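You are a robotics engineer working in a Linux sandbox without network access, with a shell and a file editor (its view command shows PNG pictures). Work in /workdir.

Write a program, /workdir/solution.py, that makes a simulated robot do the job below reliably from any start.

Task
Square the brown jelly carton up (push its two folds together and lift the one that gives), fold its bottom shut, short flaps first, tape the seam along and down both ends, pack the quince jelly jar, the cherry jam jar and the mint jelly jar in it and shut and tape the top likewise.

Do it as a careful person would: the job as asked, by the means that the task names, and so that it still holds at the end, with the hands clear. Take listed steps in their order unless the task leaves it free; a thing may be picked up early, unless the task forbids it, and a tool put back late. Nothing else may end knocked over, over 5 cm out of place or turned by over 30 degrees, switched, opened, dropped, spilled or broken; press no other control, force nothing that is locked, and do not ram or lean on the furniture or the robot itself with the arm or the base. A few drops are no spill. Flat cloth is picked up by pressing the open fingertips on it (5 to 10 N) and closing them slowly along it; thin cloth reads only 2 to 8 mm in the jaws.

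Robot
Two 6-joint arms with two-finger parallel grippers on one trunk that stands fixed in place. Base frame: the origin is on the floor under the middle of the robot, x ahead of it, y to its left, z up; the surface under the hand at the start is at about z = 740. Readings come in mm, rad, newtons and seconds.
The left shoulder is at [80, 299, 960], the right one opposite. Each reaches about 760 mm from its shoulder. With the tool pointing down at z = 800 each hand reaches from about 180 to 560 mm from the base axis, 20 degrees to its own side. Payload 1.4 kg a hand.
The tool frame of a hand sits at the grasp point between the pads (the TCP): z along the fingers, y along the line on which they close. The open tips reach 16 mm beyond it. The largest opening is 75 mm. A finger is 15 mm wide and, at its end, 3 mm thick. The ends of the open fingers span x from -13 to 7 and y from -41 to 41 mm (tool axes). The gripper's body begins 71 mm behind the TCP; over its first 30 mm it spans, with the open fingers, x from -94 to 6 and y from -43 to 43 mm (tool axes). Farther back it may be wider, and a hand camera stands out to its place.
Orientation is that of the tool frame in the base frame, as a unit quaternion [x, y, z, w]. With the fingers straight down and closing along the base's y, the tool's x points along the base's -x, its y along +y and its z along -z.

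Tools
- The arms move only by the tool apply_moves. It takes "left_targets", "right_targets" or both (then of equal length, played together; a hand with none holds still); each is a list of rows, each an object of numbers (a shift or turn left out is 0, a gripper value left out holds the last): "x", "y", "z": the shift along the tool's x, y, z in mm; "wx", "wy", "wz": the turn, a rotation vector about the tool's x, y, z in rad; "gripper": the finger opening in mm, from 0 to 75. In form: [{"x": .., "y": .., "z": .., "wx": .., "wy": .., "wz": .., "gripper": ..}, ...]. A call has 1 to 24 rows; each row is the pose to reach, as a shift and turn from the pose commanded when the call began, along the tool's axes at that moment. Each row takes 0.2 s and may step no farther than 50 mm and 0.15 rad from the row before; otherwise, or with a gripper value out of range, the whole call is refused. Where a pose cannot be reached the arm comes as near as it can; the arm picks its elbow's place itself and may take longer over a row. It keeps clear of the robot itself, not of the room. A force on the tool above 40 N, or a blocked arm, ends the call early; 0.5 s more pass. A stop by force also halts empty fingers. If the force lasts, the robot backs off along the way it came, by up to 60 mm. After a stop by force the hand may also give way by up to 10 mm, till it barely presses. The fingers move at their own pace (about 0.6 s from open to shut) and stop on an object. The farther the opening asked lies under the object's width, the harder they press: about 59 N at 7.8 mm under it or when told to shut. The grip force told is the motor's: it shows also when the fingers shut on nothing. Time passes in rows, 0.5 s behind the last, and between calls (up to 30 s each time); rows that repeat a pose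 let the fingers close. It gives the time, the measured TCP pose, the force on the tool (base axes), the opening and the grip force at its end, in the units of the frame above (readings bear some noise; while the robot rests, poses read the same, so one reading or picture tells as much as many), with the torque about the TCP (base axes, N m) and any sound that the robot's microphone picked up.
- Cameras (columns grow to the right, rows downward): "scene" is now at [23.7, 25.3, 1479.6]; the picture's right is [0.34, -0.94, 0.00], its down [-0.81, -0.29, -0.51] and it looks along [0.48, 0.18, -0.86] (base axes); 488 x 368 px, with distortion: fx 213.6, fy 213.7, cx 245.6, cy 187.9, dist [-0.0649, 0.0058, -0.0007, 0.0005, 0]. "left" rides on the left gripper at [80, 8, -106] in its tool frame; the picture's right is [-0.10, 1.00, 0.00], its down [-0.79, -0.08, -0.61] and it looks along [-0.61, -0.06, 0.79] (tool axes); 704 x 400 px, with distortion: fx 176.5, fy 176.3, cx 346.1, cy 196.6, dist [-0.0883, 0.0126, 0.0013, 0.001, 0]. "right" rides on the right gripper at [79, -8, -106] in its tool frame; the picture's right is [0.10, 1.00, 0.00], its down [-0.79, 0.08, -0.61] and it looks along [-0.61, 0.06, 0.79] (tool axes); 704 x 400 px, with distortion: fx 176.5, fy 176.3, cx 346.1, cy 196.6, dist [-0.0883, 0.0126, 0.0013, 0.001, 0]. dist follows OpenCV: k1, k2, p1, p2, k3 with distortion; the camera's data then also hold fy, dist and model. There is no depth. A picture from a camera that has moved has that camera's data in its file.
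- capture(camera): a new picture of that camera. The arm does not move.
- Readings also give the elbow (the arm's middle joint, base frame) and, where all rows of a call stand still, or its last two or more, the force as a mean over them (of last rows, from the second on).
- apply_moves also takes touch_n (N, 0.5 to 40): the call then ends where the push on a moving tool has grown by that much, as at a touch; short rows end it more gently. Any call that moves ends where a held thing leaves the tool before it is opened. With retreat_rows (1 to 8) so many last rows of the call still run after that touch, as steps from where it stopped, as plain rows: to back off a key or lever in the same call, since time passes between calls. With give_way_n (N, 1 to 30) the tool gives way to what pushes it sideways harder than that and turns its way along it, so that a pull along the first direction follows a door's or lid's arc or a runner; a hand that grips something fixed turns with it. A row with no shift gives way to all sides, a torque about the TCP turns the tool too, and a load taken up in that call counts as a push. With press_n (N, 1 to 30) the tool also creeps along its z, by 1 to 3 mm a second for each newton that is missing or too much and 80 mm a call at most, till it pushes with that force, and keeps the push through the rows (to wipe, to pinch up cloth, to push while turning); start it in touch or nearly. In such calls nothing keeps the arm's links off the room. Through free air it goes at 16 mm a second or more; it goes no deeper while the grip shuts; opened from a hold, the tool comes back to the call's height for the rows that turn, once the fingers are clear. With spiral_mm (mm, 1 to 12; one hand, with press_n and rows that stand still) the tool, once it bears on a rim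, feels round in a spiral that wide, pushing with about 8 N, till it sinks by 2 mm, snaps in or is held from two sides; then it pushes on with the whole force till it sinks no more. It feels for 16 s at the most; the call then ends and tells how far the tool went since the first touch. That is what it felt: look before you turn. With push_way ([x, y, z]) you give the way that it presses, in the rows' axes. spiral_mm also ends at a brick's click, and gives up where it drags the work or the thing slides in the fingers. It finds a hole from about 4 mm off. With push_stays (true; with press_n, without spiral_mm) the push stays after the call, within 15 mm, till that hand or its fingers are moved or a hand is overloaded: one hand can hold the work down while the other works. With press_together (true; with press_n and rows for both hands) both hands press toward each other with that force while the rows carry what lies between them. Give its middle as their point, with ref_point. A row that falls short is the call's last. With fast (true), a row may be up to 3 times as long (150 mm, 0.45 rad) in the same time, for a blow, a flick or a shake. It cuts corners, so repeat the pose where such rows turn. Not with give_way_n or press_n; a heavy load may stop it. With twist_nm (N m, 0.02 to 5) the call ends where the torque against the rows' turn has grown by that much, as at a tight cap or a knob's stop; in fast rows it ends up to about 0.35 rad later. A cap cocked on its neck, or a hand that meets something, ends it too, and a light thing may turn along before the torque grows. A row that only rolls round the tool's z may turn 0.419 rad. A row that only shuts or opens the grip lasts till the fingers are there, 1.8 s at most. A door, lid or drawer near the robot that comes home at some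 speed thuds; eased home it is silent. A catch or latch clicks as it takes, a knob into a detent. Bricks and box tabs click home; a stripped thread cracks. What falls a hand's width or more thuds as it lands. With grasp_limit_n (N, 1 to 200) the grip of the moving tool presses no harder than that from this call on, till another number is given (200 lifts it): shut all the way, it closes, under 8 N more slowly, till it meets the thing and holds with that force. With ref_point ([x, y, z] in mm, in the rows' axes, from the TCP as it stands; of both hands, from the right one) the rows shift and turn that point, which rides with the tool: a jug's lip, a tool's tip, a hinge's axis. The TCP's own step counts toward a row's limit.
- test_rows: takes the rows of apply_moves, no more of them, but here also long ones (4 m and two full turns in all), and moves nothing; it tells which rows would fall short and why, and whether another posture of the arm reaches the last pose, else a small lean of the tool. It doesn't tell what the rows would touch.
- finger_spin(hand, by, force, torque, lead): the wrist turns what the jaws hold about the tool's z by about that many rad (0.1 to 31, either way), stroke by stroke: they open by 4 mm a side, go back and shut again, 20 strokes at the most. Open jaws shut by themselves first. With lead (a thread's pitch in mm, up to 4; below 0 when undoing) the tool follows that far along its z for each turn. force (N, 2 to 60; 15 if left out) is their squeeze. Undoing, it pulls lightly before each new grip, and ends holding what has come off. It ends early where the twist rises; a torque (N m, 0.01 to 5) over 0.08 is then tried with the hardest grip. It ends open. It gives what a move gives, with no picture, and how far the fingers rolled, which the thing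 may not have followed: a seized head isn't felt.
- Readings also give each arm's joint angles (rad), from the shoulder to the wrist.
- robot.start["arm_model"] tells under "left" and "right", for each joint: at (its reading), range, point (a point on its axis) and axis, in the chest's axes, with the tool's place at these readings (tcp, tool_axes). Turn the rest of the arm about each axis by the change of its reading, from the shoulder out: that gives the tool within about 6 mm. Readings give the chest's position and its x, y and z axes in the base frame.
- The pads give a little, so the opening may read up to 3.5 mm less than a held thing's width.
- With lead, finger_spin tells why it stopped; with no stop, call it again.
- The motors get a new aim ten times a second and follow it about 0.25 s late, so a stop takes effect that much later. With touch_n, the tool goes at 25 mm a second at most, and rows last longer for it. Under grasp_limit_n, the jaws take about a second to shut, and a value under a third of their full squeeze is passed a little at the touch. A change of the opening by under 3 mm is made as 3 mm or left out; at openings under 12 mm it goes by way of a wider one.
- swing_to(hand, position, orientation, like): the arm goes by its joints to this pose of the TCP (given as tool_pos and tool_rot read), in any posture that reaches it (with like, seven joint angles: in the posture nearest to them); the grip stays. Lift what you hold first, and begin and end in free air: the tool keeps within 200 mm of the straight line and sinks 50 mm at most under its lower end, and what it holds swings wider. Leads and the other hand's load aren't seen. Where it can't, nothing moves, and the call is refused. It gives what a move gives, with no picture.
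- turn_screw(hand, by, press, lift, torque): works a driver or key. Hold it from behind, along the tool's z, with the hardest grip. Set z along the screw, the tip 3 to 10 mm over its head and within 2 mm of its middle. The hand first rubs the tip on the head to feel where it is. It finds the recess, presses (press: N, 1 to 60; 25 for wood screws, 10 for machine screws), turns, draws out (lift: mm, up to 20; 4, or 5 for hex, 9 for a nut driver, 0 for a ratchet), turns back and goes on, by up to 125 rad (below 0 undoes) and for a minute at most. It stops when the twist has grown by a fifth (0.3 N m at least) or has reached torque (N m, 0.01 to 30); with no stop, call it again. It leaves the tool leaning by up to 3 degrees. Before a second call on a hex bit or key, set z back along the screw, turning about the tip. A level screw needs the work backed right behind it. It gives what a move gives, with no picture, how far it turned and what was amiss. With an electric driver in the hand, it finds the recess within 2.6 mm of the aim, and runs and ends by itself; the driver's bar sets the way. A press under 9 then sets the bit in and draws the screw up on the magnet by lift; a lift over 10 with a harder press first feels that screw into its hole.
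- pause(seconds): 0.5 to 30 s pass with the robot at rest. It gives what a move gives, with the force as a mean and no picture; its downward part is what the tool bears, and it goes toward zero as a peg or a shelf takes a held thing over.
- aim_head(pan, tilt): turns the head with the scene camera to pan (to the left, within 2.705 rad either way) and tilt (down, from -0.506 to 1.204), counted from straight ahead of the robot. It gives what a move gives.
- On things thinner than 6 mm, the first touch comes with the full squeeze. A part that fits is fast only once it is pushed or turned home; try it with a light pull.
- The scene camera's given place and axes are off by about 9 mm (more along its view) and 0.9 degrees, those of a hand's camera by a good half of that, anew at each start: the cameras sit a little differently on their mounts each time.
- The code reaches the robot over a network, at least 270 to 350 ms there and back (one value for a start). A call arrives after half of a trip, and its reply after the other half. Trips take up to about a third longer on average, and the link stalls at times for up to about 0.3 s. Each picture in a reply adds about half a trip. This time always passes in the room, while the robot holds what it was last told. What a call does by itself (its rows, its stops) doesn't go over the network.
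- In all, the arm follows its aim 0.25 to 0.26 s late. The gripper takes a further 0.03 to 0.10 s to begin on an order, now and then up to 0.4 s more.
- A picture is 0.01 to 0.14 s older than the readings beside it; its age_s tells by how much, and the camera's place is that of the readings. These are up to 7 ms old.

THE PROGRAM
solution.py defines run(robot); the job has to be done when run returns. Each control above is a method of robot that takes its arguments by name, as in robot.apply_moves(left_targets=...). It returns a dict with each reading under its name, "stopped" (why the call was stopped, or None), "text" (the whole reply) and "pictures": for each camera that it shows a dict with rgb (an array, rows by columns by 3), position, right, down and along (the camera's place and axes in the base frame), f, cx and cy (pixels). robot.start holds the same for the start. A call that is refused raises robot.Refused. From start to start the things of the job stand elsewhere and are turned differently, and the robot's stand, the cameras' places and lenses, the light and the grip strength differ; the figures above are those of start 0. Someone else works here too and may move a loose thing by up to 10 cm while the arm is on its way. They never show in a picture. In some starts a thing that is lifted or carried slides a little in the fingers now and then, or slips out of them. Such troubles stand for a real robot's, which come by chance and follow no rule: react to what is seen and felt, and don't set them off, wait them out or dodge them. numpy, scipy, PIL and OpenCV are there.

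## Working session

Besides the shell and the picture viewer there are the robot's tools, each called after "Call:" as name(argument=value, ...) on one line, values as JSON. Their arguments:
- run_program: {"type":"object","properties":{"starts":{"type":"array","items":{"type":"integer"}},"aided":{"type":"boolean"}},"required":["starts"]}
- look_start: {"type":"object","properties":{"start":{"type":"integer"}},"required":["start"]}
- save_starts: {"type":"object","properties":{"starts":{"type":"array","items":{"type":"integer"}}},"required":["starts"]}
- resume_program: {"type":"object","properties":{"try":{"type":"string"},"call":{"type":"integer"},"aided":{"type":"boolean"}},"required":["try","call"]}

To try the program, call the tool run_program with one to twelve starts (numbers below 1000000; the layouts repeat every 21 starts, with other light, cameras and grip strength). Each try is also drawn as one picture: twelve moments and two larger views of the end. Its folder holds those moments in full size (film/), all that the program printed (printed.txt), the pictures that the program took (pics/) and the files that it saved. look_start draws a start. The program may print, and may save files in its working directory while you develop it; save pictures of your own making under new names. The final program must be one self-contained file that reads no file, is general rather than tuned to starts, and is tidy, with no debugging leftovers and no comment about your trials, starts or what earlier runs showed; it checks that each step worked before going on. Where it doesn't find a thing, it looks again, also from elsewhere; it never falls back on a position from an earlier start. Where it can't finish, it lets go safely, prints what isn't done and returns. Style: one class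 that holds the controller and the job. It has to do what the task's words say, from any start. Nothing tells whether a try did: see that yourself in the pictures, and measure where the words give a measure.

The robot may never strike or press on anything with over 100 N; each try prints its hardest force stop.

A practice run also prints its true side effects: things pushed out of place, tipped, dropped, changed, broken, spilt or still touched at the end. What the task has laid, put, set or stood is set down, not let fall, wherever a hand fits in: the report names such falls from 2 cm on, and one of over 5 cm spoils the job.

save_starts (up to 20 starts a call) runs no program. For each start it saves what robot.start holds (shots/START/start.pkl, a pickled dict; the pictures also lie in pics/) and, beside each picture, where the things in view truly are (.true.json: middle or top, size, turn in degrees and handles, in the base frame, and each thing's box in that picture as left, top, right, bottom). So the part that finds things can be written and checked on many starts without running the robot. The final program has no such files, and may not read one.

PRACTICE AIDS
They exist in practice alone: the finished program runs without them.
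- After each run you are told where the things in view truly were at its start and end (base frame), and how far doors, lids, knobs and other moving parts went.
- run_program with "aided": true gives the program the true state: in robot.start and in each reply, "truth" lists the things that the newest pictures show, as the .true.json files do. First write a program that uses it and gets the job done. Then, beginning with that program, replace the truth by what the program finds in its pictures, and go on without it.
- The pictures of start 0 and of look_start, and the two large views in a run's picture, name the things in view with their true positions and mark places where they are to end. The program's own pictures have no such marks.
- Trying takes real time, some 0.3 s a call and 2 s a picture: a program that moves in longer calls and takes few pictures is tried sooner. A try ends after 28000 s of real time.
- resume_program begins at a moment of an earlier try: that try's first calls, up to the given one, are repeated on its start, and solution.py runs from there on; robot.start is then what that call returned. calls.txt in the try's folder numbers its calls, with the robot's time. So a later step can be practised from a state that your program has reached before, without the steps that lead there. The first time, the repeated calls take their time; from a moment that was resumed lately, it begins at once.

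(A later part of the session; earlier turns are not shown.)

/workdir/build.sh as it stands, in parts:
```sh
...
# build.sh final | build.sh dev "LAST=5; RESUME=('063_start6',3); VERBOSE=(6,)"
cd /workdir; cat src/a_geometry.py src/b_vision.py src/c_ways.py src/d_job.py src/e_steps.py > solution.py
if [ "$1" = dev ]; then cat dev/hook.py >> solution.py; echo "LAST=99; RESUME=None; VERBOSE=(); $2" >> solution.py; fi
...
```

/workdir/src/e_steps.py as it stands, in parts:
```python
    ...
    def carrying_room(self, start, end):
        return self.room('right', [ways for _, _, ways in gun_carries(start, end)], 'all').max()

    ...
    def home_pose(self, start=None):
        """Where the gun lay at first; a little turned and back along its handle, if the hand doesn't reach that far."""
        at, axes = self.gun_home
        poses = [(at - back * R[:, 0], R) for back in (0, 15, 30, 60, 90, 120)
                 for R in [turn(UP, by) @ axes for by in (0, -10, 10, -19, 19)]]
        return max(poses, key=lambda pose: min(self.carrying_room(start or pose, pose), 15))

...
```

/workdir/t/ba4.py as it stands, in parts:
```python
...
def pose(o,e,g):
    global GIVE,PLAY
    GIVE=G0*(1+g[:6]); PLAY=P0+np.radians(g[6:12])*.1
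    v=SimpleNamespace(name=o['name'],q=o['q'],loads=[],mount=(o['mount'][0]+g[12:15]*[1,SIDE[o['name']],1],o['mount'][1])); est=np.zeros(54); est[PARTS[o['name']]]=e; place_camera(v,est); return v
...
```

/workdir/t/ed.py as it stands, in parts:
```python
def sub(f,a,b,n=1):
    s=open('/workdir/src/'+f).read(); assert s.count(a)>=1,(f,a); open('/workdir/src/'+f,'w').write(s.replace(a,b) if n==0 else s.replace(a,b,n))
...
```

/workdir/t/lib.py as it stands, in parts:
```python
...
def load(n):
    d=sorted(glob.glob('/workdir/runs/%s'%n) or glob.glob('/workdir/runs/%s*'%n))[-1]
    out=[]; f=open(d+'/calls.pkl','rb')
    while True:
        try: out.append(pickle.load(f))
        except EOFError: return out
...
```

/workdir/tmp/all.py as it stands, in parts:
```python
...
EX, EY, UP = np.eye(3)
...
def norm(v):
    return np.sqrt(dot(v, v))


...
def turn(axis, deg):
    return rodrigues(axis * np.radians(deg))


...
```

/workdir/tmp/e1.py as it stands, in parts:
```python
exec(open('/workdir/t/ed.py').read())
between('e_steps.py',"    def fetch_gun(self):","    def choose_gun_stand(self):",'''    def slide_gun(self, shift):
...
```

```bash
cd /workdir && cat t/dry3.py; cat t/dry.py | head -120; cat dev/hook.py
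```

```text
__name__='x'; exec(open('/workdir/t/dry.py').read())
QUIET=True
import io
def work(s,a,b): s.worst=(9,); s.index=-1; CartonPacker.work(s)
Dry.work=work; Dry.steps=CartonPacker.steps
f0=Dry.follow
def follow(s,hand,*ways,**k):
    f0(s,hand,*ways,**k)
    if s.index==3 and len(ways)==4:
        print('fetch',ways[1].p.round(),ways[1].R[:,2].round(2)); s.gun=(vec(730,-113,769),turn(UP,32))
Dry.follow=follow
for run in sys.argv[1:]:
    S=SimpleNamespace(**pickle.load(open('/workdir/tmp/S_%s.pkl'%run,'rb'))); LOGF=io.StringIO()
    J=dry(6,S.carton[:3],S.jars,(*S.gun[0][:2],bearing(S.gun[1][:,0])),S.site[:2],S.table,S.free)
    print('\n'.join(l[:200] for l in LOGF.getvalue().split('\n') if 'TROUBLE' in l or 'LIMIT' in l or 'pick' in l or 'release' in l)[:3000], 'time',round(J.reading['clock']),J.gun[0],bearing(J.gun[1][:,0]),flush=True)
import os,sys,pickle,json
os.chdir('/workdir/tmp')
ALL=''.join(open('/workdir/src/%s.py'%f).read() for f in 'a_geometry b_vision c_ways d_job e_steps'.split()); open('all.py','w').write(ALL); exec(compile(ALL,'/workdir/tmp/all.py','exec'))
exec(compile(open('/workdir/dev/hook.py').read(),'hook','exec')); VERBOSE=(); LOGF=sys.stdout
class Fake:
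    Refused=ValueError
    def __init__(s,k):
        s.start=pickle.load(open('/workdir/shots/%d/start.pkl'%min(k,19),'rb')); s.r={k:v for k,v in s.start.items() if k!='pictures'}; s.r['text']=''; s.r['stopped']=None; s.n=0; s.truth=[]
    def apply_moves(s,**kw):
        s.n+=1; s.r=dict(s.r); J=s.job
        for h in HANDS:
            rows=kw.get(h+'_targets')
            if not rows: continue
            a=np.array([[0]*6]+[[r[k] for k in('x','y','z','wx','wy','wz')] for r in rows]); R=rodrigues(a[:,3:])
            assert norm(np.diff(a[:,:3],axis=0)).max()<50 and angle_between(R[1:],R[:-1]).max()<.15
            q=J.command[h].copy()
            for _ in range(3): q=J.command[h]+torques(h,q,J.loads(h)+[(J.goal[h].point,-J.goal[h].force)])/STIFFNESS
            s.r[h+'_joint angles']=np.insert(q,2,0)
            for r in rows:
                if 'gripper' in r: s.r[h+'_grip_width']=max(r['gripper'],{35:52,200:22}.get(kw.get('grasp_limit_n'),0) if J.picking else 0)
        s.r['clock']+=0.2*len(a)+0.7; s.r['heard']='rip snap'; s.r['left_finger_force']=s.r['right_finger_force']=30; return s.r
    def pause(s,seconds): return s.r
    def swing_to(s,**k): return s.r
    def aim_head(s,**k): return s.r
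LOW=np.full(GRID.shape[:2]+(30,),2000.)
class Dry(Dev):
    picking=False; record=True
    def look(s,name): return SimpleNamespace(name=name)
    def fit(s,v,stance,state): return 1,stance,state
    def gun_shift(s): return NONE
    def locate(s): s.guesses=[]
    def count_as_packed(s,name,views):
        if name in s.jars: return False
        s.packed[name]=0; return True
    def confirm(s): pass
    def orient(s): pass
    def find_jars(s): pass
    def find_gun(s): pass
    def read_flaps(s,flaps,a,b): return np.full(len(flaps),90)
    def pick(s,hand,way,*a):
        s.picking=True; Dev.pick(s,hand,way,*a); s.picking=False
    def note(s,hand,q):
        c,r=s.balls(hand,q,s.opening(hand))
        if s.index in RECORD:
            for p,rr in zip(c,r):
                if p[2]-rr<840:
                    dd=np.maximum(norm((GRID-p)[...,:2])-27,0); LOW[...,s.index]=np.minimum(LOW[...,s.index],np.where(dd<rr,p[2]-np.sqrt(np.maximum(rr*rr-dd*dd,0)),2000))
        if s.index in RECORD:
            g=(ball_distance(s.things(),c)-r).min()
            if g<s.near[0]: s.near=(g,hand,chain(hand,q)[0])
    def aim(s,hand,q,forces=()):
        s.note(hand,q); return Dev.aim(s,hand,q,forces)
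    def attempt(s,step,*a):
        s.near=(99,); s.index+=1; name=CartonPacker.steps(s)[s.index][0]; t=s.reading['clock']; c=time.process_time()
        if step.__name__ in('find_flat_carton','calibrate','survey'): s.park(); return
        r=CartonPacker.attempt(s,s.logged(step),*a)
        if s.index==3: print('stand',s.gun_stand and (s.gun_stand[0],bearing(s.gun_stand[1][:,0]).round()))
        if s.near[0]<5 or not QUIET: print('== %d %s %.0fs cpu %.1f'%(s.index,name,s.reading['clock']-t,time.process_time()-c),s.near if s.near[0]<15 else '')
        return r
RECORD=(7,8,9,11,15); QUIET=False
def dry(k,flat,jars,gun,site=(0,0),table=None,free=None,first=0,last=99):
    F=Fake(k); J=F.job=Dry(F)
    J.estimate[CARTON]=np.r_[flat,2,np.zeros(8)]; J.jars={n:level(p,JAR_TOP) for n,p in jars.items()}; J.gun=J.gun_home=(level(gun,GUN_HEIGHT),turn(UP,gun[2]))
    J.site=vec(*site,0); J.hidden=np.zeros(GRID.shape[:2],bool); J.floor=TABLE
    x,y,_=np.moveaxis(GRID,-1,0); J.table=np.clip(np.min([x-180,950-x,700-abs(y-min(0,gun[1]+400))],0),0,None) if table is None else table; J.free=J.table if free is None else free
    globals()['find_jars']=lambda v,m,h:[SimpleNamespace(at=a,score=1) for a in J.jars.values()]
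    globals()['find_gun']=lambda v,m,h:J.gun
    globals()['taped']=lambda *a:1
    J.work(first,last); return J
if __name__=='__main__':
    J=dry(6,(460,-47,-104),dict(quince=(517,249),cherry=(635,-6),mint=(336,-267)),(539,-406,10))
    print(J.reading['clock']); pickle.dump(LOW,open('low.pkl','wb'))


import pickle, glob, os, traceback, time, json
import sys, types
sys.modules['waymod'] = types.ModuleType('waymod'); sys.modules['waymod'].Way = Way; Way.__module__ = 'waymod'
np.set_printoptions(precision=1, suppress=True, linewidth=200)
START = int(os.getcwd().split('start')[-1].split('_')[0]) if 'start' in os.getcwd() else -1


class Rec:
    def __init__(s, robot):
        s._r = robot; s.start = robot.start; s.Refused = robot.Refused; s._f = open('calls.pkl', 'wb'); s.n = 0; s.truth = robot.start.get('truth', [])
        s._dump('start', {}, robot.start)
    def _dump(s, name, kw, r):
        pickle.dump((name, kw, r), s._f); s._f.flush()
    def __getattr__(s, name):
        def f(**kw):
            try: r = getattr(s._r, name)(**kw)
            except s.Refused as e:
                LOG('REFUSED', name, str(e)[:300]); raise
            s.n += 1; s._dump(name, kw, r)
            if 'truth' in r: s.truth = r['truth']
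            extra = [l for l in r['text'].split('\n') if not l.startswith(('left_', 'right_', 'chest', 'head', 'clock', 'stops so far')) and 'joints allow' not in l and l.strip() and l.replace('rip', '').strip(', ') != 'heard:']
            if name != 'capture' and (extra or r.get('stopped')): LOG('   !! #%d' % s.n, name, str(r.get('stopped'))[:200], [e[:220] for e in extra])
            return r
        return f


LOGF = None; SEEN = {}
def LOG(*a): print(*a, file=LOGF, flush=True)


def true_state(things, psi_hint=None):
    T = {t['name'].replace('brown jelly carton ', ''): t for t in things}
    a = [T[k]['now'] if k != 'back wall' else 180 - T[k]['now'] for k in ('left wall', 'right wall', 'back wall') if k in T]
    deg = a[0] if a else 90; e = vec(cos(deg), 0, sin(deg)); mid = {'front': -75 * e, 'right': 110 * EX, 'back': 75 * e, 'left': -110 * EX}; A = []; B = []; fl = []
    for k, m in mid.items():
        h = 50.5 if k in ('front', 'back') else 46.75
        if k + ' wall' in T: A.append(m * 1.015); B.append(T[k + ' wall']['centre'])
        for e2, sg in (('bottom', -1), ('top', 1)):
            n = '%s %s flap' % (k, e2)
            if n in T: A.append(m + sg * h * EY); B.append(T[n]['pivot']); fl.append('%s%s=%d' % (k[0], e2[0], T[n]['now']))
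    if 'brown jelly carton' in T: A.append(mid['front']); B.append(T['brown jelly carton']['centre'])
    if len(A) < 3: return None
    A = np.array(A); B = np.array(B, float); R = Rotation.align_vectors(B - B.mean(0), A - A.mean(0))[0].as_matrix(); o = B.mean(0) - R @ A.mean(0)
    psi = bearing(R[:, 0]) if abs(R[2, 0]) < .9 else bearing(R[:, 1]) - 90
    if psi_hint is not None: psi = psi_hint + wrap(psi - psi_hint, 180)
    return o, psi, deg, np.degrees(np.arccos(np.abs(R[2]).max())), ' '.join(f for f in fl if not f.endswith('=0'))


def logging(f):
    def g(*a):
        r = f(*a); LOG('  ' + f.__name__, r); return r
    return g


taped, hub_shift = logging(taped), logging(hub_shift)


class Dev(CartonPacker):
    heard = ""
    verbose = False
    def tr(self):
        t = true_state(self.robot.truth, self.carton[2])
        return 'true %s %.1f open %.0f tilt %.0f %s' % t if t else ''
    def tthings(self):
        return ' '.join('%s%s%s' % (t['name'].split()[0][:4], np.array(t['centre']).astype(int), ('t%d' % t['tilt'] if t.get('tilt') else '') + ('y%d' % t['yaw'] if 'gun' in t['name'] else '')) for t in self.robot.truth if 'jar' in t['name'] or 'gun' in t['name'])
    def once(self, text, key, value):
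        old = SEEN.get(key); SEEN[key] = value
        if old is None or len(old) != len(value) or len(value) and np.abs(old - value).max() > 3: LOG('  #%d' % self.robot.n, text)
    def measure(self, view):
        f = super().measure(view)
        self.once('measure %s %.2f %s %s | %s' % (view.name, f[0], f[1], f[2][:4], self.tr()), 'm', np.r_[f[2][:4], 25 * f[0]]); return f
    def pop_open(self):
        fit = self.fit
        def logged(*a):
            f = fit(*a); LOG('  fit %.2f' % f[0], f[2][:4]); return f
        self.fit = logged
        try: super().pop_open()
        finally: del self.fit
    def count_as_packed(self, *a):
        r = super().count_as_packed(*a); LOG('  packed', r, self.packed, self.tthings()); return r
    def read_flaps(self, *a):
        f = super().read_flaps(*a); LOG('  flaps', f, self.tr()); return f
    def find_jars(self):
        super().find_jars(); self.once('jars ' + ' '.join('%s%s' % (k[:4], v[:2]) for k, v in self.jars.items()) + ' | ' + self.tthings(), 'j', np.ravel(list(self.jars.values())))
    def find_fallen_jar(self, views, standing):
        f = super().find_fallen_jar(views, standing)
        if f: LOG('  #%d fallen' % self.robot.n, len(views), len(standing), f.at, '%.0f' % bearing(f.axis), f.sure, '|', self.tthings())
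        return f
    def find_gun(self):
        super().find_gun(); self.once('gun %s %.0f %.0f | %s' % (self.gun[0].round(-0), bearing(self.gun[1][:, 0]), self.gun[1][2, 2], self.tthings().split('] ')[-1]), 'g', self.gun[0])
    def pick(self, hand, way, *a):
        LOG('  #%d pick' % self.robot.n, hand, way.p, 'z', way.R[:, 2].round(2).tolist(), '|', self.tthings())
        super().pick(hand, way, *a); LOG('    width', self.opening(hand))
    def release(self, hand, way):
        LOG('  #%d release' % self.robot.n, hand, way.p, 'width', self.opening(hand)); super().release(hand, way)
    def route(self, hand, start, end, opening):
        t = time.process_time(); r = super().route(hand, start, end, opening)
        if len(r) > 2 or time.process_time() - t > 1: LOG('  route', hand, len(r), '%.1fs' % (time.process_time() - t), chain(hand, end)[0])
        return r
    def aim(self, hand, q, forces=()):
        m = np.minimum(q - LOWER, UPPER - q)
        if m.min() < self.worst[0]: self.worst = (m.min(), hand, m.argmin(), chain(hand, q)[0])
        return super().aim(hand, q, forces)
    def play(self, tracks, **o):
        if self.worst[0] < 0: LOG('  LIMIT %.2f' % self.worst[0], *self.worst[1:])
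        self.worst = (9,)
        super().play(tracks, **o)
        if self.verbose: LOG('    #%d' % self.robot.n, *['%s %s lag %s' % (h[0], self.goal[h].p.round(), (self.felt(h) - self.goal[h].p - self.goal[h].R @ TIP).round()) for h in tracks], self.tr())
    def withdraw(self):
        try: super().withdraw()
        except Exception as e:
            LOG('WITHDRAW FAILED', e); raise
    def survey(self):
        super().survey(); LOG('  site', self.site)
        cv2.imwrite('map.png', np.dstack([np.minimum(self.table, 255), np.minimum(self.free * 2, 255), 255 * (self.table > 0)]).astype(np.uint8)[::-1, ::-1])
    def work(self, first=0, last=99):
        self.worst = (9,); self.first = first; self.last = last; self.index = first - 1
        for words, *step in self.steps():
            trouble = self.attempt(*step)
            if trouble: print('Not done', words, trouble); break
    def steps(self):
        return super().steps()[self.first:self.last]
    def attempt(self, step, *a):
        self.index += 1
        pickle.dump(({k: v for k, v in self.__dict__.items() if k != 'robot'}, self.robot.n), open('state_%02d.pkl' % self.index, 'wb'))
        LOG('== %d %s call %d t=%.0f cpu=%.0f' % (self.index, CartonPacker.steps(self)[self.index][0], self.robot.n, self.reading['clock'], time.process_time()))
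        self.verbose = self.index in VERBOSE
        return super().attempt(self.logged(step), *a)
    def logged(self, step):
        def f(*a):
            try: step(*a)
            except Exception as e:
                LOG('TROUBLE #%d' % self.robot.n, str(e)[:200], ['%s:%d' % (f.name, f.lineno) for f in traceback.extract_tb(sys.exc_info()[2])][1:]); raise
        return f


def run(robot):
    global LOGF
    LOGF = open('log.txt', 'w')
    job = Dev(Rec(robot)) if not RESUME else Dev.__new__(Dev)
    first = 0
    if RESUME:
        job.robot = Rec(robot); first = RESUME[-1]
        state, job.robot.n = pickle.load(open(glob.glob('/workdir/runs/%s*start%d/state_%02d.pkl' % (RESUME[0], START, RESUME[1]))[0], 'rb'))
        job.handled = set(); job.casts = dict.fromkeys(('scene', *HANDS), 0.05); job.__dict__.update(state)
        for k in ('table', 'free', 'hidden'):
            a = getattr(job, k)
            if a is not None and a.shape == (161, 161): setattr(job, k, np.pad(a[30:150], ((0, 0), (20, 20)), 'edge'))
        if isinstance(job.packed, list): job.packed = {n: vec(*SLOTS[n][:2]) for n in job.packed}
    try:
        job.worst = (9,)
        if PRE: exec(PRE)
        job.work(first, LAST)
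    except Exception:
        LOG(traceback.format_exc()); raise
    job.index += 1
    pickle.dump(({k: v for k, v in job.__dict__.items() if k != 'robot'}, job.robot.n), open('state_%02d.pkl' % job.index, 'wb'))
    LOG('== END call %d t=%.0f' % (job.robot.n, job.reading['clock']))


NOTE = LOG; PRE = ''
```

```bash
cd /workdir && cat src/d_job.py
```

```text
# ---------------------------------------------------------------- the job

PARK = {hand: Way(vec(280, 430 * SIDE[hand], 1000), leaning(EX, 0)) for hand in HANDS}
STAND_CORNER = vec(160, 432, 870)
HEAD_POLE = vec(*[(0, 0, z, 50) for z in range(900, 1500, 60)])
LEVERS = vec(450, 400, 350, 250, 200, 150)      # mm / rad, to compare the lengths of moves
FRICTION = vec(0.4, 0.5, 0.5, 0.2, 0.07, 0.07)  # N m, of the joints
GRID = plan_view(vec(500, 0), 1000, 10, TABLE)[50:170]
REACH = np.min([norm((GRID - FOOT[hand])[..., :2]) for hand in HANDS], 0)
NEAR = np.abs(GRID[..., 1]) < np.minimum(565, 1000 - GRID[..., 0])     # the robot's own space, which is free of walls
AWKWARD = np.maximum(np.abs(REACH - 325) - 45, 0)   # how far a place is from the ring that is best reached
FOOTPRINT = vec((420, 210, 0), (420, -240, 0), (255, 77, 0), (255, -77, 0))  # of the work, which has to be on the table
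SEARCH = [vec(x, y, TABLE) for x, y in ((480, -560), (480, 560), (600, -200), (600, 200), (300, 0))]
TAPING_GRIP = gun_grip(-50, 20, True)
# Each jar's place along and across the carton and the fingers' lean. One end stays free for its flap to dip into.
SLOTS = {'quince': (76, -23, 10), 'cherry': (46, 24, 4), 'mint': (-4, -18, 0)}
TRIES = 7
AJAR, SQUARE = 33, 78       # the walls' angle from which the jaws fit round a fold, and from which it counts as square
# The walls' angle, the push on the two folds, and the lifting fingertip's place up its wall and off it.
POP = [(6, 10), (6, 22), (8, 22), (10, 21), (15, 17), (22, 12), (32, 9), (45, 6, 148, 3), (55, 4, 145, 4), (70, 3, 140, 5),
       (80, 3, 139, 5), (90, 3, 138, 5)]
# Angle and push on the left and on the right short flap. They are bent well past level, as they spring back.
FOLD = [(a, push, a, push) for a, push in ((0, 0), (10, 2), (20, 4), (35, 5), (50, 5), (70, 5), (90, 5))]
CREASE = {'stilted': [(a, 3.5, a, 3.5) for a in (110, 125, 140, 150)],
          'upright': [(98, 6, 100, 5)] + [(98, 12, a, 5) for a in (105, 120, 135, 148)]}
FLAP_GIVE = np.r_[15, 15, 4, np.zeros(9)]   # how much of a stroke a pinched flap may take up by bending
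LEG = 47    # how far the tape goes down the ends
# The roller's place along the seam and above the carton, the gun's tilt, and its push along the seam and down.
TO_WALL = [(-150, -LEG, -8, 0, 0), (-140, -LEG, -8, 0, 0), (-132, -LEG, -8, 0, 0)]
FIRST_END = [(-125, -LEG, -8, 1, 0), (-125, -LEG, -8, 5, 0), (-125, -8, -3, 5, 0), (-125, -6, -3, 0, 0), (-128, 19, 0, 0, 0)]
SEAM = [(-48, 13, 5, 0, 5), (-20, 13, 12, 0, 5), (10, 13, 22, 0, 5), (50, 13, 35, 0, 5), (85, 13, 46, 0, 5),
        (106, 13, 52, 0, 5), (107, 13, 52, 0, 0), (110, 17, 54, 0, 0)]
OVER_EDGE = [(133, 15, 54, 0, 0), (133, -14, 54, 0, 0), (125, -14, 54, -1, 0)]
LAST_END = [(125, -14, 54, -5, 0), (125, -LEG, 54, -5, 0), (125, -LEG, 46, -5, 0), (125, -LEG, 40, -5, 0)]


def convex(cells):
    return cv2.fillConvexPoly(np.zeros(cells.shape, np.uint8), cv2.convexHull(np.argwhere(cells)[:, ::-1]), 1)


def depth_map(cells):
    """How far each cell of the map lies inside those marked."""
    return 10 * cv2.distanceTransform(cells, cv2.DIST_L2, 5)


def failure(action, *arguments, **options):
    """Does something, and gives the error if it goes wrong."""
    try:
        action(*arguments, **options)
    except Exception as error:
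        return error
    return None


class CartonPacker:
    """Controls the arms and does the job. A step that goes wrong raises RuntimeError and is begun again."""

    def __init__(self, robot):
        self.robot, self.reading = robot, robot.start
        self.random = np.random.default_rng(0)
        self.estimate, self.covariance = np.zeros(len(SPREAD)), np.diag(SPREAD ** 2)
        views = {name: make_view(picture) for name, picture in robot.start['pictures'].items()}
        self.casts = {name: colour_cast(view) for name, view in views.items()}
        self.mounts = {'scene': (NONE, np.eye(3))}
        for hand in HANDS:
            p, R = chain(hand, self.joints(hand))[:2]
            self.mounts[hand] = (views[hand].eye - p) @ R, R.T @ views[hand].axes
        self.held = dict.fromkeys(HANDS)
        self.command, self.goal, self.bias, self.in_step = {}, {}, {}, {}
        self.rest()
        self.stance, self.guesses, self.pictures = 'lying', [], {}
        self.floor = JAR_TOP + 15
        self.table, self.air = np.zeros(NEAR.shape), depth_map(convex(NEAR))
        self.site = self.free = self.hidden = self.gun = self.gun_home = self.gun_stand = self.gun_room = None
        self.jars, self.handled, self.packed, self.tries, self.heard = {}, set(), {}, 0, ''

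    # ------------------------------------------------------------ moving

    def joints(self, hand):
        return np.delete(self.reading[hand + '_joint angles'], 2).astype(float)

    def opening(self, hand):
        return self.reading[hand + '_grip_width']

    def errors(self, hand):
        return self.estimate[PARTS[hand]]

    def loads(self, hand):
        return self.held[hand].loads if self.held[hand] else []

    def balls(self, hand, q, opening):
        held = self.held[hand].balls if self.held[hand] else ()
        return arm_balls(true_chain(hand, self.errors(hand), q, self.loads(hand)), opening, held)

    def solve(self, hand, p, R, forces=()):
        return true_solve(hand, self.errors(hand), p, R, [*self.loads(hand), *forces])

    def rest(self, hands=HANDS):
        """Takes the measured poses for the commanded ones, as the robot does when it stops."""
        for hand in hands:
            self.command[hand], self.bias[hand], self.in_step[hand] = self.joints(hand), np.zeros(6), False
            self.goal[hand] = Way(*true_chain(hand, self.errors(hand), self.joints(hand), self.loads(hand))[:2])

    def aim(self, hand, q, forces=()):
        """The command under which the soft joints come to these angles."""
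        lag = torques(hand, q, [*self.loads(hand), *forces]) / STIFFNESS
        return np.clip(q - lag + self.bias[hand], LOWER + 0.01, UPPER - 0.01)

    def play(self, tracks, **options):
        """Runs through each hand's list of joint commands and openings."""
        rows, last = {hand: [] for hand in tracks}, dict(self.command)
        for points in zip(*tracks.values()):
            count = max(row_count(hand, last[hand], q) for hand, (q, _) in zip(tracks, points))
            for hand, (q, grip) in zip(tracks, points):
                rows[hand] += [(angles, grip) for angles in np.linspace(last[hand], q, count + 1)[1:]]
                last[hand] = q
        for first in range(0, max(map(len, rows.values())), 20):
            targets = {}
            for hand in rows:
                p0, R0 = chain(hand, self.command[hand])[:2]
                targets[hand + '_targets'] = listed = []
                for self.command[hand], grip in rows[hand][first:first + 20]:
                    p, R = chain(hand, self.command[hand])[:2]
                    row = dict(zip(('x', 'y', 'z', 'wx', 'wy', 'wz'), np.r_[(p - p0) @ R0, rotvec(R0.T @ R)].tolist()))
                    listed.append(row if grip is None else dict(row, gripper=float(grip)))
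            self.reading, self.pictures = self.robot.apply_moves(**targets, **options), {}
            self.heard += self.reading.get('heard') or ''
            if self.reading['stopped'] or 'out of reach' in self.reading['text']:
                self.rest(HANDS if self.reading['stopped'] else rows)
                raise RuntimeError(self.reading['stopped'] or 'a pose was out of reach')

    def move(self, *stages, step=36, swing=0.12, **options):
        """Moves in straight lines through stages, each of which gives a way for the same hands."""
        tracks, last = {hand: [] for hand in stages[0]}, self.goal
        for stage in stages:
            count = max(max(norm(way.p - last[hand].p) / step, angle_between(way.R, last[hand].R) / swing,
                            (norm(way.force) - norm(last[hand].force)) / 2.5, 1) for hand, way in stage.items())
            for share, hand in product(np.linspace(0, 1, int(np.ceil(count)) + 1)[1:], stage):
                p, R, forces = between(last[hand], stage[hand], share)
                q, margin = self.solve(hand, p, R, forces)
                if margin < -0.1:
                    raise RuntimeError('a pose is out of reach')
                tracks[hand].append((self.aim(hand, q, forces), stage[hand].grip))
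            last = stage
        self.goal.update(last)
        self.play(tracks, **options)

    def follow(self, hand, *ways, **options):
        self.move(*[{hand: way} for way in ways], **options)

    def wait(self, seconds):
        self.reading = self.robot.pause(seconds=seconds)

    def settle(self, hand):
        """Takes out most of the lag that friction has left."""
        self.bias[hand] += 0.7 * (self.solve(hand, *self.goal[hand][:2])[0] - self.joints(hand))
        self.follow(hand, self.goal[hand])

    def felt(self, hand, point=TIP):
        """Where a point of the hand is, given the force on it that the joints' lag shows."""
        q, loads = self.joints(hand), self.loads(hand)
        torque = STIFFNESS * (q - self.command[hand]) - torques(hand, q, loads)
        slopes = np.array([torques(hand, q, [(point, axis)]) / FRICTION for axis in np.eye(3)])
        force = np.linalg.lstsq(slopes.T, torque / FRICTION, rcond=None)[0]
        p, R = true_chain(hand, self.errors(hand), q, [*loads, (point, force)])[:2]
        return p + R @ point

    # ------------------------------------------------------------ finding a free path

    def things(self, *skip):
        """Balls that cover the loose things on the table."""
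        balls = {name: jar_balls(at, 44) for name, at in self.jars.items()} | ({'gun': gun_balls(*self.gun)} if self.gun else {})
        return np.concatenate([HEAD_POLE] + [balls[name] for name in balls if not {name, 'all'} & set(skip)])

    def clearance(self, hand, q, opening, skip=None):
        """The least distance from the arm at these joint angles to anything else."""
        centres, radii = self.balls(hand, q, opening)
        other = np.column_stack(self.balls(OTHER[hand], self.joints(OTHER[hand]), self.opening(OTHER[hand])))
        x, y, z = np.moveaxis(centres, -1, 0)
        gaps = [z - self.floor, ball_distance(self.things(skip), centres), ball_distance(other, centres) - 10]
        if skip not in ('carton', 'all'):
            gaps.append(panel_distance(self.panels(), centres))
        # There may be walls anywhere beyond the table.
        ahead = centres + np.maximum(400 - x, 0)[..., None] * EX
        gaps.append(np.maximum(self.on_map(self.air, centres), self.on_map(self.table, ahead)))
        gaps = np.min(gaps, 0) - radii
        base = norm(np.maximum(np.stack([x, np.abs(y), z], -1) - STAND_CORNER, 0)) - radii
        own = norm(centres[..., :-8, None, :] - centres[..., None, -3:, :]) - radii[:-8, None] - radii[-3:]
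        return np.min([gaps.min(-1), base[..., :-4].min(-1), own.min((-1, -2))], 0)

    def room(self, hand, options, skip=None):
        """For each list of ways, how far it keeps from things and, at 100 mm a rad, from the joints' limits."""
        q, margin = self.solve(hand, *(np.array([[way[k] for way in ways] for ways in options]) for k in (0, 1)))
        room = 100 * margin.min(1)
        if (near := room > -10).any():
            room[near] = np.minimum(room[near], 2 * self.clearance(hand, q[near], options[0][0].grip, skip).min(1) + 10)
        return room

    def route(self, hand, start, end, opening):
        """Joint angles to pass through from start to end: the shortest free path among nodes scattered near both."""
        ends = np.array([start, end])
        p, R = chain(hand, ends)[:2]
        near = np.minimum(self.clearance(hand, ends, opening), 15) - 3
        nodes = [ends, [solve(hand, *PARK[hand][:2])[0]]]
        for up, back, out in product((0, 60, 130), (0, 70), (0, 120)):
            nodes.append(solve(hand, p + up * UP - back * R[..., 2] + out * SIDE[hand] * EY, R)[0])
        nodes = np.concatenate(nodes)
        swung = np.c_[nodes[np.arange(len(nodes)) % 2 ^ 1, 0], nodes[:, 1:]]
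        nodes = np.r_[nodes, swung, np.tile(nodes, (4, 1)) + self.random.normal(0, 0.25, (4 * len(nodes), 6))]

        def free(q):
            away = norm(((q[:, None] - ends) * LEVERS))
            return self.clearance(hand, q, opening) > np.minimum((near + 0.1 * away).min(1), 15)

        usable = free(nodes) & (nodes > LOWER + 0.05).all(1) & (nodes < UPPER - 0.05).all(1) & (nodes[:, 2] > 0.45)
        nodes = np.r_[ends, nodes[2:][usable[2:]]]
        lengths, checked = norm((nodes[:, None] - nodes) * LEVERS) + 60, set()
        for _ in range(1500):
            before, path = dijkstra(lengths, indices=0, return_predecessors=True)[1], [1]
            while path[0] > 0:
                path.insert(0, before[path[0]])
            if path[0] < 0:
                break
            for a, b in set(zip(path, path[1:])) - checked:
                if not free(np.linspace(nodes[a], nodes[b], int(lengths[a, b] / 20))).all():
                    lengths[a, b] = lengths[b, a] = np.inf
                    break
                checked.add((a, b))
            else:
                return nodes[path[1:]]
        raise RuntimeError('there is no free path')

    def travel(self, hand, way):
        """Goes through free air to a way."""
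        start = self.solve(hand, *self.goal[hand][:2])[0]
        end, margin = self.solve(hand, way.p, way.R)
        if margin < -0.1:
            raise RuntimeError('a pose is out of reach')
        nodes = self.route(hand, start, end, max(self.opening(hand), way.grip or 0))
        self.goal[hand], self.bias[hand] = way, np.zeros(6)
        self.play({hand: [(self.aim(hand, q), way.grip) for q in nodes]})

    def renew(self, hand):
        """Gives the robot the commanded pose anew, if a stop has left it uncertain."""
        if not self.in_step[hand]:
            p, R = chain(hand, self.command[hand])[:2]
            self.reading = self.robot.swing_to(hand=hand, position=p.tolist(), like=list(self.reading[hand + '_joint angles']),
                                               orientation=Rotation.from_matrix(R).as_quat().tolist())
            self.in_step[hand] = True

    def park(self, *hands):
        for hand in hands or HANDS:
            if norm(self.goal[hand].p - PARK[hand].p) > 1:
                self.travel(hand, PARK[hand])
            self.renew(hand)

    # ------------------------------------------------------------ holding things

    def close_on(self, hand, way, squeeze):
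        self.follow(hand, run_up(way)[1], step=15)
        self.settle(hand)
        self.follow(hand, way, step=11)
        if norm(self.felt(hand, NONE) - way.p) > 18:
            raise RuntimeError('something blocks the fingers')
        self.follow(hand, *[way._replace(grip=0)] * 2, grasp_limit_n=squeeze)

    def pick(self, hand, way, squeeze, width, balls, weight, balance):
        """Goes to a grip, closes on a thing of the given width and lifts it."""
        self.close_on(hand, way, squeeze)
        if abs(self.opening(hand) - width) > 5:
            raise RuntimeError('the grip missed')
        self.held[hand] = SimpleNamespace(origin=way, balls=np.c_[(balls[:, :3] - way.p) @ way.R, balls[:, 3]],
                                          loads=[((balance - way.p) @ way.R, -weight * UP)])
        self.follow(hand, backed(way._replace(grip=None), 35), step=15)
        if self.reading[hand + '_finger_force'] < 10:
            raise RuntimeError('the grip gives way')

    def release(self, hand, way):
        """Lets the held thing down the last bit of the way and opens."""
        self.follow(hand, backed(way._replace(grip=None), 14), step=15)
        self.held[hand].loads = []
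        self.follow(hand, way._replace(grip=None), step=6)
        self.follow(hand, way, way, grasp_limit_n=200)
        self.held[hand] = None

    def put(self, hand, way):
        if norm(self.goal[hand].p - way.p) > 30:
            self.travel(hand, backed(way._replace(grip=None), 35))
        self.release(hand, way)
        self.follow(hand, run_up(way)[0])

    def withdraw(self):
        """Puts back what is held, and takes the hands off whatever they touch."""
        self.wait(1)
        for hand in HANDS:
            if self.opening(hand) < 10:
                self.held[hand] = None
        failure(self.move, raised(self.goal, 0))
        for hand in sorted(HANDS, key=lambda hand: self.held[hand] is not None):
            if self.held[hand]:
                failure(self.renew, hand)
                self.put(hand, self.held[hand].origin)
            elif self.clearance(hand, self.joints(hand), self.opening(hand)) < 25:
                way = self.goal[hand]._replace(grip=min(75, self.opening(hand) + 15))
                away = [way for way in (backed(way, 10, 50), backed(way, 80, 50)) if self.solve(hand, *way[:2])[1] > -0.1]
                failure(self.follow, hand, way, *away, step=20, grasp_limit_n=200)
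            if self.held[OTHER[hand]]:
                self.park(hand)
        self.park()

    # ------------------------------------------------------------ looking

    def look(self, name):
        """A camera's view; a new picture is taken if the robot has moved since the last."""
        if name not in self.pictures:
            if name != 'scene':
                self.wait(0.5)
            self.pictures[name] = view = make_view(self.robot.capture(camera=name)['pictures'][name], self.casts[name])
            view.name, view.told = name, (view.eye, view.axes)
            view.arms = {hand: (self.joints(hand), self.opening(hand)) for hand in HANDS}
            if name != 'scene':
                view.q, view.loads = self.joints(name), self.loads(name)
        return self.placed(self.pictures[name])

    def placed(self, view):
        """The view with its camera, and the parts of the robot that may be in its way, as now calibrated."""
        view.mount = self.mounts[view.name]
        place_camera(view, self.estimate)
        balls = np.concatenate([np.column_stack(self.balls(hand, *view.arms[hand]))[:8 if hand == view.name else None]
                                for hand in HANDS])
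        view.balls = balls[:, :3], balls[:, 3]
        return view

    def viewpoints(self, hand, target, count, direction=None, within=42):
        """Well spread ways from which the hand's camera sees the target, in an order that keeps the moves short."""
        q = self.random.uniform((-0.9, -0.3, 0.7, -1.35, 0.3, -1.85), (1.3, 1.1, 2.4, 1.35, 2.8, 1.85), (80000, 6))
        p, R = true_chain(hand, self.errors(hand), q)[:2]
        eye = p + R @ self.mounts[hand][0]
        rays = unit(target - eye)
        good = (dot(rays, R[..., 2]) > cos(22 if direction is None else 40)) & (eye[:, 2] > 920) & (norm(target - eye) < 480)
        if direction is not None:
            good &= (np.abs(dot(rays, R[..., 0]) + 0.12) < 0.15) & (rays @ direction > cos(within))
        good &= (p[:, 2] > 880) & (SIDE[hand] * p[:, 1] > -120) & (norm(p[:, :2]) < 640)
        good[good] = self.clearance(hand, q[good], 75) > 25
        q, p, R, chosen, last = q[good], p[good], R[good], [0] if good.any() else [], self.joints(hand)
        while 0 < len(chosen) < count:
            chosen.append(norm(q[:, None] - q[chosen]).min(1).argmax())
        while chosen:
            k = chosen.pop(norm((q[chosen] - last) * LEVERS).argmin())
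            last = q[k]
            yield Way(p[k], R[k], 75)

    def views(self, targets=()):
        """Views from the parked robot, and after them, for as long as more are asked for, from above the targets."""
        self.park()
        for name in ('scene', *HANDS):
            yield self.look(name)
        for target in targets:
            hand = 'left' if target[1] > 0 else 'right'
            self.park(OTHER[hand])
            for way in self.viewpoints(hand, level(target, TABLE), 2, -UP):
                self.travel(hand, way)
                yield self.look(hand)
                yield self.look('scene')

    @property
    def carton(self):
        return self.estimate[CARTON]

    def panels(self):
        return carton_panels(self.stance, self.carton)

    def carton_frame(self):
        """The carton's middle, and the level directions along and across it."""
        return carton_middle(self.stance, self.carton), heading(self.carton[2]), heading(self.carton[2] + 90)

    def expect(self, stance, state):
        """Believes the carton to be in a new state. The old one stays a guess until it has been seen."""
        self.guesses.append((self.stance, self.carton))
        self.stance, self.estimate[CARTON] = stance, state

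    def fit(self, view, stance, state):
        estimate, spread = self.estimate.copy(), np.zeros(len(SPREAD))
        estimate[CARTON], spread[CARTON] = state, np.r_[15, 15, 5, 5, np.full(8, 3)]
        if stance == 'lying' and state[WALL_ANGLE] < 5:
            estimate[CARTON[WALL_ANGLE]], spread[CARTON[WALL_ANGLE:]] = FLAT, 0
        estimate, _, share = refine(self.placed(view), stance, estimate, np.diag(spread ** 2))
        return share, stance, estimate[CARTON]

    def measure(self, view):
        """The best fit of the carton to a view, looked for farther off if it isn't where it is thought to be."""
        fits = [self.fit(view, self.stance, self.carton)]
        if fits[0][0] < 0.75:
            blob, turns = carton_blob(self.placed(view)), np.arange(-90, 90, 10)[:, None] * (np.arange(12) == 2)
            for stance, state in [(self.stance, self.carton), *self.guesses]:
                laid = max((overlay(view, blob, stance, state + by) for by in turns), key=lambda found: found[0])[1]
                fits += [self.fit(view, stance, guess) for guess in (state, laid)]
        return max(fits, key=lambda fit: fit[0])

    def locate(self):
        """Measures the carton with the scene camera; failing that, with the hands parked and from elsewhere."""
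        share, stance, state = self.measure(self.look('scene'))
        views = self.views([self.carton, *SEARCH])
        while share < 0.6:
            view = next(views, None)
            if view is None:
                raise RuntimeError('the carton is not to be seen')
            share, stance, state = self.measure(view)
        self.stance, self.estimate[CARTON], self.guesses = stance, state, []

    def confirm(self):
        """Makes sure that the carton has stayed put while the hands came."""
        share, _, state = self.measure(self.look('scene'))
        if share > 0.65 and (norm(state[:2] - self.carton[:2]) > 8 or abs(state[2] - self.carton[2]) > 4):
            self.estimate[CARTON] = state
            raise RuntimeError('the carton has moved')

    def find_flat_carton(self):
        self.park()
        self.reading, self.pictures = self.robot.aim_head(pan=0, tilt=1.0), {}
        self.estimate[CARTON] = np.r_[450, 0, -90, FLAT, np.zeros(8)]
        self.locate()

    def orient(self):
        """Tells by its slots which way round the flat carton lies."""
        self.locate()
        view, turned = self.look('scene'), self.carton + 180 * (np.arange(12) == 2)
        if slot_depth(view, turned) > slot_depth(view, self.carton):
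            self.estimate[CARTON] = turned
            self.locate()

    def calibrate(self):
        """Finds the errors of arms and cameras from many views of the flat carton."""
        for hand in HANDS:
            self.orient()
            views = [self.look('scene')]
            for way in self.viewpoints(hand, carton_middle('lying', self.carton), 7):
                self.travel(hand, way)
                views.append(self.look(hand))
            self.park(hand)
            self.confirm()
            self.mounts[hand] = camera_mount(views[1:])
            before, covariance, fitting = self.estimate, self.covariance.copy(), 0
            covariance[CARTON] = covariance[:, CARTON] = 0
            covariance[CARTON[:3], CARTON[:3]] = vec(20, 20, 6) ** 2
            for view in views:
                *update, share = refine(self.placed(view), 'lying', self.estimate, covariance)
                if share > 0.55:
                    (self.estimate, covariance), fitting = update, fitting + 1
            if fitting < 6:
                self.estimate = before
                raise RuntimeError('the views of the carton disagree')
            self.covariance = covariance
            self.follow(hand, PARK[hand])

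    def on_map(self, image, points):
        cells = np.clip(np.round((points - GRID[0, 0])[..., :2] / 10).astype(int), 0, np.array(GRID.shape[:2]) - 1)
        return image[cells[..., 0], cells[..., 1]]

    def survey(self):
        """Maps the table, finds the things on it, and chooses the place for the work."""
        self.find_gun()
        scene, *others = self.views()
        self.hidden = ~in_sight(scene, GRID + 72 * UP)
        bare = np.any([bare_table(view, GRID) for view in (scene, *others)], 0)
        surely = np.where(in_sight(scene, GRID), bare_table(scene, GRID), bare).astype(np.uint8)
        covered = (panel_distance(self.panels(), GRID) < 30) | (ball_distance(self.things(), GRID + 25 * UP) < 40)
        labels = cv2.connectedComponents(cv2.morphologyEx(surely, cv2.MORPH_OPEN, np.ones((5, 5), np.uint8)) | covered)[1]
        table = (surely > 0) & (labels == self.on_map(labels, level(self.carton, TABLE)))
        if table.sum() < 1000:
            raise RuntimeError('the table is not to be seen')
        self.table, self.air = depth_map(convex(table)), depth_map(convex(table | NEAR))
        self.find_jars()
        covered |= ball_distance(self.things(), GRID + 25 * UP) < 60
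        self.free = depth_map(convex(table) & (bare | covered))
        shifts = plan_view(NONE, 20, 10, 0).reshape(-1, 3)
        overhang = np.maximum(30 - self.on_map(self.table, shifts[:, None] + FOOTPRINT), 0).sum(1)
        self.site = shifts[np.argmin(3 * overhang + norm(shifts))]
        self.floor, self.gun_home = TABLE, self.gun

    def find_jars(self):
        """Finds the jars that aren't packed; tells them apart at first by colour, later by where they last were."""
        names, views, finds, groups = [name for name in SLOTS if name not in self.packed], [], [], []
        fallen = None

        def known(group):
            return any(norm(group[0].at - at) < 25 for name, at in self.jars.items() if name not in self.handled)

        def sure(group):
            return known(group) or len(views) >= 3 and lid_rise(group) > -20

        def missing():
            return [name for name, at in self.jars.items() if all(norm(place - at) > 25 for place in places)]

        def targets():
            for spot in [self.jars[name] for name in missing()] + SEARCH:
                yield from [fallen.at] if fallen else [group[0].at for group in groups if not sure(group)][:1]
                yield spot

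        if not names:
            return
        for view in self.views(targets()):
            views.append(view)
            finds += [jar for jar in find_jars(view, vec(480, 0), 700) if jar.slant < 2.3
                      and max(self.on_map(self.table, jar.at + vec([0], [35]) * EX)) > 15
                      and panel_distance(self.panels(), jar.at - 30 * UP) > 24 and self.place_in_carton(jar.at) is None]
            groups, left = [], sorted(finds, key=lambda jar: jar.slant)
            while left:
                groups.append([jar for jar in left if norm(jar.at - left[0].at) < 35])
                left = [jar for jar in left if norm(jar.at - left[0].at) >= 35]
            groups.sort(key=lambda group: (known(group), sure(group), max(jar.score for jar in group)), reverse=True)
            places = [group[0].at for group in groups[:len(names)] if sure(group)]
            if len(places) == len(names):
                break
            fallen = self.jars and len(views) >= 3 and self.find_fallen_jar(views, places)
            if fallen and fallen.sure and len(views) >= 6:
                self.right_jar(min(missing(), key=lambda name: norm(self.jars[name] - fallen.at)), fallen)
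                return self.find_jars()
        else:
            raise RuntimeError('a jar is not to be seen')
        groups, places = groups[:len(names)], np.array(places)
        if self.jars:
            costs = norm(np.array([self.jars[name] for name in names])[:, None] - places)
        else:
            green, orange = np.array([np.median([(jar.green, jar.orange) for jar in group], 0) for group in groups]).T
            costs = np.array([-orange, 0 * orange, -1e4 * green])
        self.jars, self.handled = dict(zip(names, places[linear_sum_assignment(costs)[1]])), set()
        self.park()

    def find_fallen_jar(self, views, standing):
        places = GRID[(self.table > 0) & (REACH < 720)] + 27 * UP
        places[:, 2] += 9 * (panel_distance(self.panels(), places) < 26) * (self.carton[WALL_ANGLE] < 5)
        others = np.concatenate([self.things(*SLOTS), *[jar_balls(at, 44) for at in standing]])
        return find_lying_jar(views, self.panels(), places[ball_distance(others, places) > 10])

    def find_gun(self):
        for view in self.views([self.gun[0], *SEARCH] if self.gun else SEARCH):
            gun = find_gun(view, vec(550, -250), 600)
            if gun and in_sight(view, gun_balls(*gun)[:, :3]).mean() > 0.8:
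                self.gun = gun
                return self.park()
        raise RuntimeError('the tape gun is not to be seen')

    def take_stock(self):
        """Finds everything again, and clears away jars that stand in the way."""
        self.park()
        self.locate()
        self.find_jars()
        self.find_gun()
        self.clear_jars()
```

```bash
cd /workdir && python3 - <<'E'
import pickle,glob
for f in sorted(glob.glob('tmp/S_*.pkl')):
    S=pickle.load(open(f,'rb')); import numpy as np
    print(f, S['gun'][0].round(), round(np.degrees(np.arctan2(S['gun'][1][1,0],S['gun'][1][0,0]))), S['carton'][:3].round(), S['site'])
E
grep -h "gun " runs/*start2/log.txt runs/*start65/log.txt runs/*start86/log.txt runs/*start107/log.txt runs/*start128/log.txt | tail -20; ls runs | grep -E "start(2|23|44|65|86|107|128)$"
```

```text
tmp/S_077_start11.pkl [ 309. -519.  769.] -35 [ 499. -247. -151.] [ 40. -40.   0.]
tmp/S_077_start2.pkl [797. -53. 769.] 57 [497. 127. -63.] [ 0. 20.  0.]
== 3 find a place for the tape gun call 64 t=119 cpu=5
  #73 gun [ 751. -108.  769.] 29 1 | mint[641 -50 776]
== 5 lay the tape gun ready call 143 t=267 cpu=11
  #159 gun [ 584. -222.  769.] 72 1 | blue[ 587 -217  771]t3y73
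  #237 gun [ 599. -263.  769.] 78 1 | blue[ 604 -254  771]t3y79
  #247 gun [ 583. -223.  769.] 66 1 | blue[ 589 -216  771]t3y67
  #278 gun [ 597. -252.  769.] 73 1 | blue[ 603 -245  771]t3y73
  #288 gun [ 583. -232.  769.] 64 1 | blue[ 588 -225  771]t3y64
  #312 gun [ 600. -266.  769.] 73 1 | blue[ 606 -258  771]t3y74
  #322 gun [ 597. -259.  769.] 72 1 | blue[ 604 -253  769]t1y72
  #353 gun [ 607. -277.  769.] 75 1 | blue[ 615 -270  770]t1y75
== 2 find the jars and the tape gun call 60 t=118 cpu=5
  #61 gun [800. -59. 769.] 55 1 | mint[641 -50 776]
== 3 find a place for the tape gun call 65 t=122 cpu=5
  #74 gun [ 754. -115.  769.] 27 1 | mint[641 -50 776]
== 5 lay the tape gun ready call 146 t=281 cpu=11
  #162 gun [ 619. -284.  769.] 60 1 | blue[ 630 -275  769]y60
== 17 put the tape gun back call 545 t=1131 cpu=29
  #546 gun [ 613. -283.  769.] 60 1 | blue[ 627 -275  769]y61
  #562 gun [797. -74. 769.] 35 1 | 
062_start2
077_start2
079_start65
082_start86
083_start107
084_start128
```

```bash
cd /workdir && cat src/c_ways.py; cat t/sum.sh
```

```text
# ---------------------------------------------------------------- ways of the hands

def fingertip(tip, R, grip=0, force=NONE):
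    return Way(tip - 16 * R[:, 2], R, grip, force)


def leaning(toward, slope):
    """Tool axes that lean toward a level direction, with the camera behind and the jaws side by side."""
    return frame(lean(toward, slope), cross(UP, toward))


def edgewise(toward, slope, camera):
    """Tool axes that lean toward a level direction, with the camera beside and one jaw over the other."""
    return frame(lean(toward, slope), cross(lean(toward, slope), camera))


def backed(way, up, back=0):
    """The way raised and drawn back along the fingers, without its force."""
    return way._replace(p=way.p + up * UP - back * way.R[:, 2], force=NONE)


def run_up(way):
    """The ways through which the hand comes to a grip."""
    return [backed(way, 35, 65), backed(way, 0, 52)]


def raised(ways, up, back=0):
    return {hand: backed(way, up, back) for hand, way in ways.items()}


def dragging(start, end):
    """The end of a stroke that presses down, with the pull that friction calls for."""
    return end._replace(force=end.force - 0.35 * end.force[2] * unit(end.p - start.p))


def between(start, end, share):
    """The pose and the forces on the hand part of the way from one way to another."""
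    R = start.R @ rodrigues(share * rotvec(start.R.T @ end.R))
    forces = [(start.point, (share - 1) * start.force), (end.point, -share * end.force)]
    return start.p + share * (end.p - start.p), R, forces


def row_count(hand, start, end):
    """How many rows a straight move of the joints needs."""
    p, R = chain(hand, np.linspace(start, end, 13))[:2]
    return max(1, int(np.ceil(12 * max(norm(np.diff(p, axis=0)).max() / 45, angle_between(R[1:], R[:-1]).max() / 0.135))))


def clamp(middle, inward, reach, roll, tilt, grip, force=0):
    """Both hands pointing at each other across the carton, rolled about that line and tilted off it."""
    down, ways = turn(inward, -roll) @ -UP, {}
    for hand in HANDS:
        push = SIDE[hand] * inward
        z = push * cos(tilt) + down * sin(tilt)
        ways[hand] = fingertip(middle - reach * push, frame(z, cross(z, down)), grip, force * push)
    return ways


def hinged(hinge, inward, angle, radius, out=0):
    """A fingertip's place on the outside of a flap, the direction up the flap, and that out of it."""
    along, outward = UP * cos(angle) + inward * sin(angle), UP * sin(angle) - inward * cos(angle)
    return hinge + radius * along + (3.5 + out) * outward, along, outward


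def gun_grip(place, slope, camera_ahead):
    """A hold on the handle, in the gun's own axes."""
    return Way(vec(place, HANDLE[1], -5), frame(lean(EX, slope), -EY if camera_ahead else EY), 60)


def on_gun(at, axes, grip):
    return grip._replace(p=at + axes @ grip.p, R=axes @ grip.R)


def gun_carries(start, end):
    """Plans for carrying the gun from one pose to another, one for each hold on its handle."""
    plans = []
    for place, slope, camera_ahead in product((-50, -75, -100, -125), (-15, -8, 0, 15, 30, 38, 45), (False, True)):
        if camera_ahead or slope >= np.interp(place, [-100, -75, -50], [-15, -8, 15]):     # else the gripper's body meets the roll
            ways = [on_gun(*pose, gun_grip(place, slope, camera_ahead)) for pose in (start, end)]
            plans.append(('right', abs(slope) / 5 - place / 10, [*ways, *run_up(ways[0]), *run_up(ways[1])]))
    return plans


def rolling_axes(along, tilt):
    """Axes of the gun when it stands on its roller, tilted toward the way that it goes."""
    x, y = lean(-along, tilt), UP * sin(tilt) - along * cos(tilt)
    return np.column_stack([x, y, cross(x, y)])


def jar_balls(at, radius=34):
    return vec(*[(*at[:2], TABLE + height, radius) for height in (20, 52)])


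def gun_balls(at, axes):
    return np.c_[at + GUN_BALLS[:, :3] @ axes.T, GUN_BALLS[:, 3]]


def ball_distance(balls, points):
    return (norm(points[..., None, :] - balls[:, :3]) - balls[:, 3]).min(-1)
for d in runs/$1_start*; do echo "--- $d $(grep '== END' $d/log.txt)"; awk '/^== /{s=$2} /TROUBLE|LIMIT|WITHDRAW|REFUSED|Traceback|Error/{print s": "$0} /!!/ && !/snap/ && !/stopped in row/{print s": "$0}' $d/log.txt | cut -c1-${2:-170} | head -${3:-14}; echo "   $(grep -E 'taped|flaps \[|hub_shift' $d/log.txt | sed 's/ true .*//; s/  */ /g' | cut -c1-32 | tr -d '\n')"; done
```

```bash
cd /workdir && python3 - <<'E'
exec(open('/workdir/t/ed.py').read())
sub('e_steps.py',"""        poses = [(at - back * R[:, 0], R) for back in (0, 15, 30, 60, 90, 120)
                 for R in [turn(UP, by) @ axes for by in (0, -10, 10, -19, 19)]]
        return max(poses, key=lambda pose: min(self.carrying_room(start or pose, pose), 15))""",
"""        poses = [(at - back * R[:, 0], R) for back in (0, 15, 30, 60, 90, 120)
                 for R in [turn(UP, by) @ axes for by in (0, -10, 10, -19, 19)]]
        return max(poses, key=lambda pose: min(self.carrying_room(start or pose, pose), 15) - norm(pose[0] - at) / 15)""")
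E
python3 t/dry3.py 077_start2 | tail -5; ./build.sh dev "LAST=4; VERBOSE=(3,)"
```

```text
  #244 release left [349.  38. 811.] width 52
  #300 pick right [ 544.  -232.8  764. ] z [0.09, 0.33, -0.94] | 
  #332 release right [ 544.  -232.8  764. ] width 22
  #342 pick right [ 524.6 -305.3  764. ] z [0.18, 0.68, -0.71] | 
  #348 release right [ 697.3 -153.   764. ] width 22 time 809 [785.1 -62.2 769. ] 38.0
2299 solution.py
```

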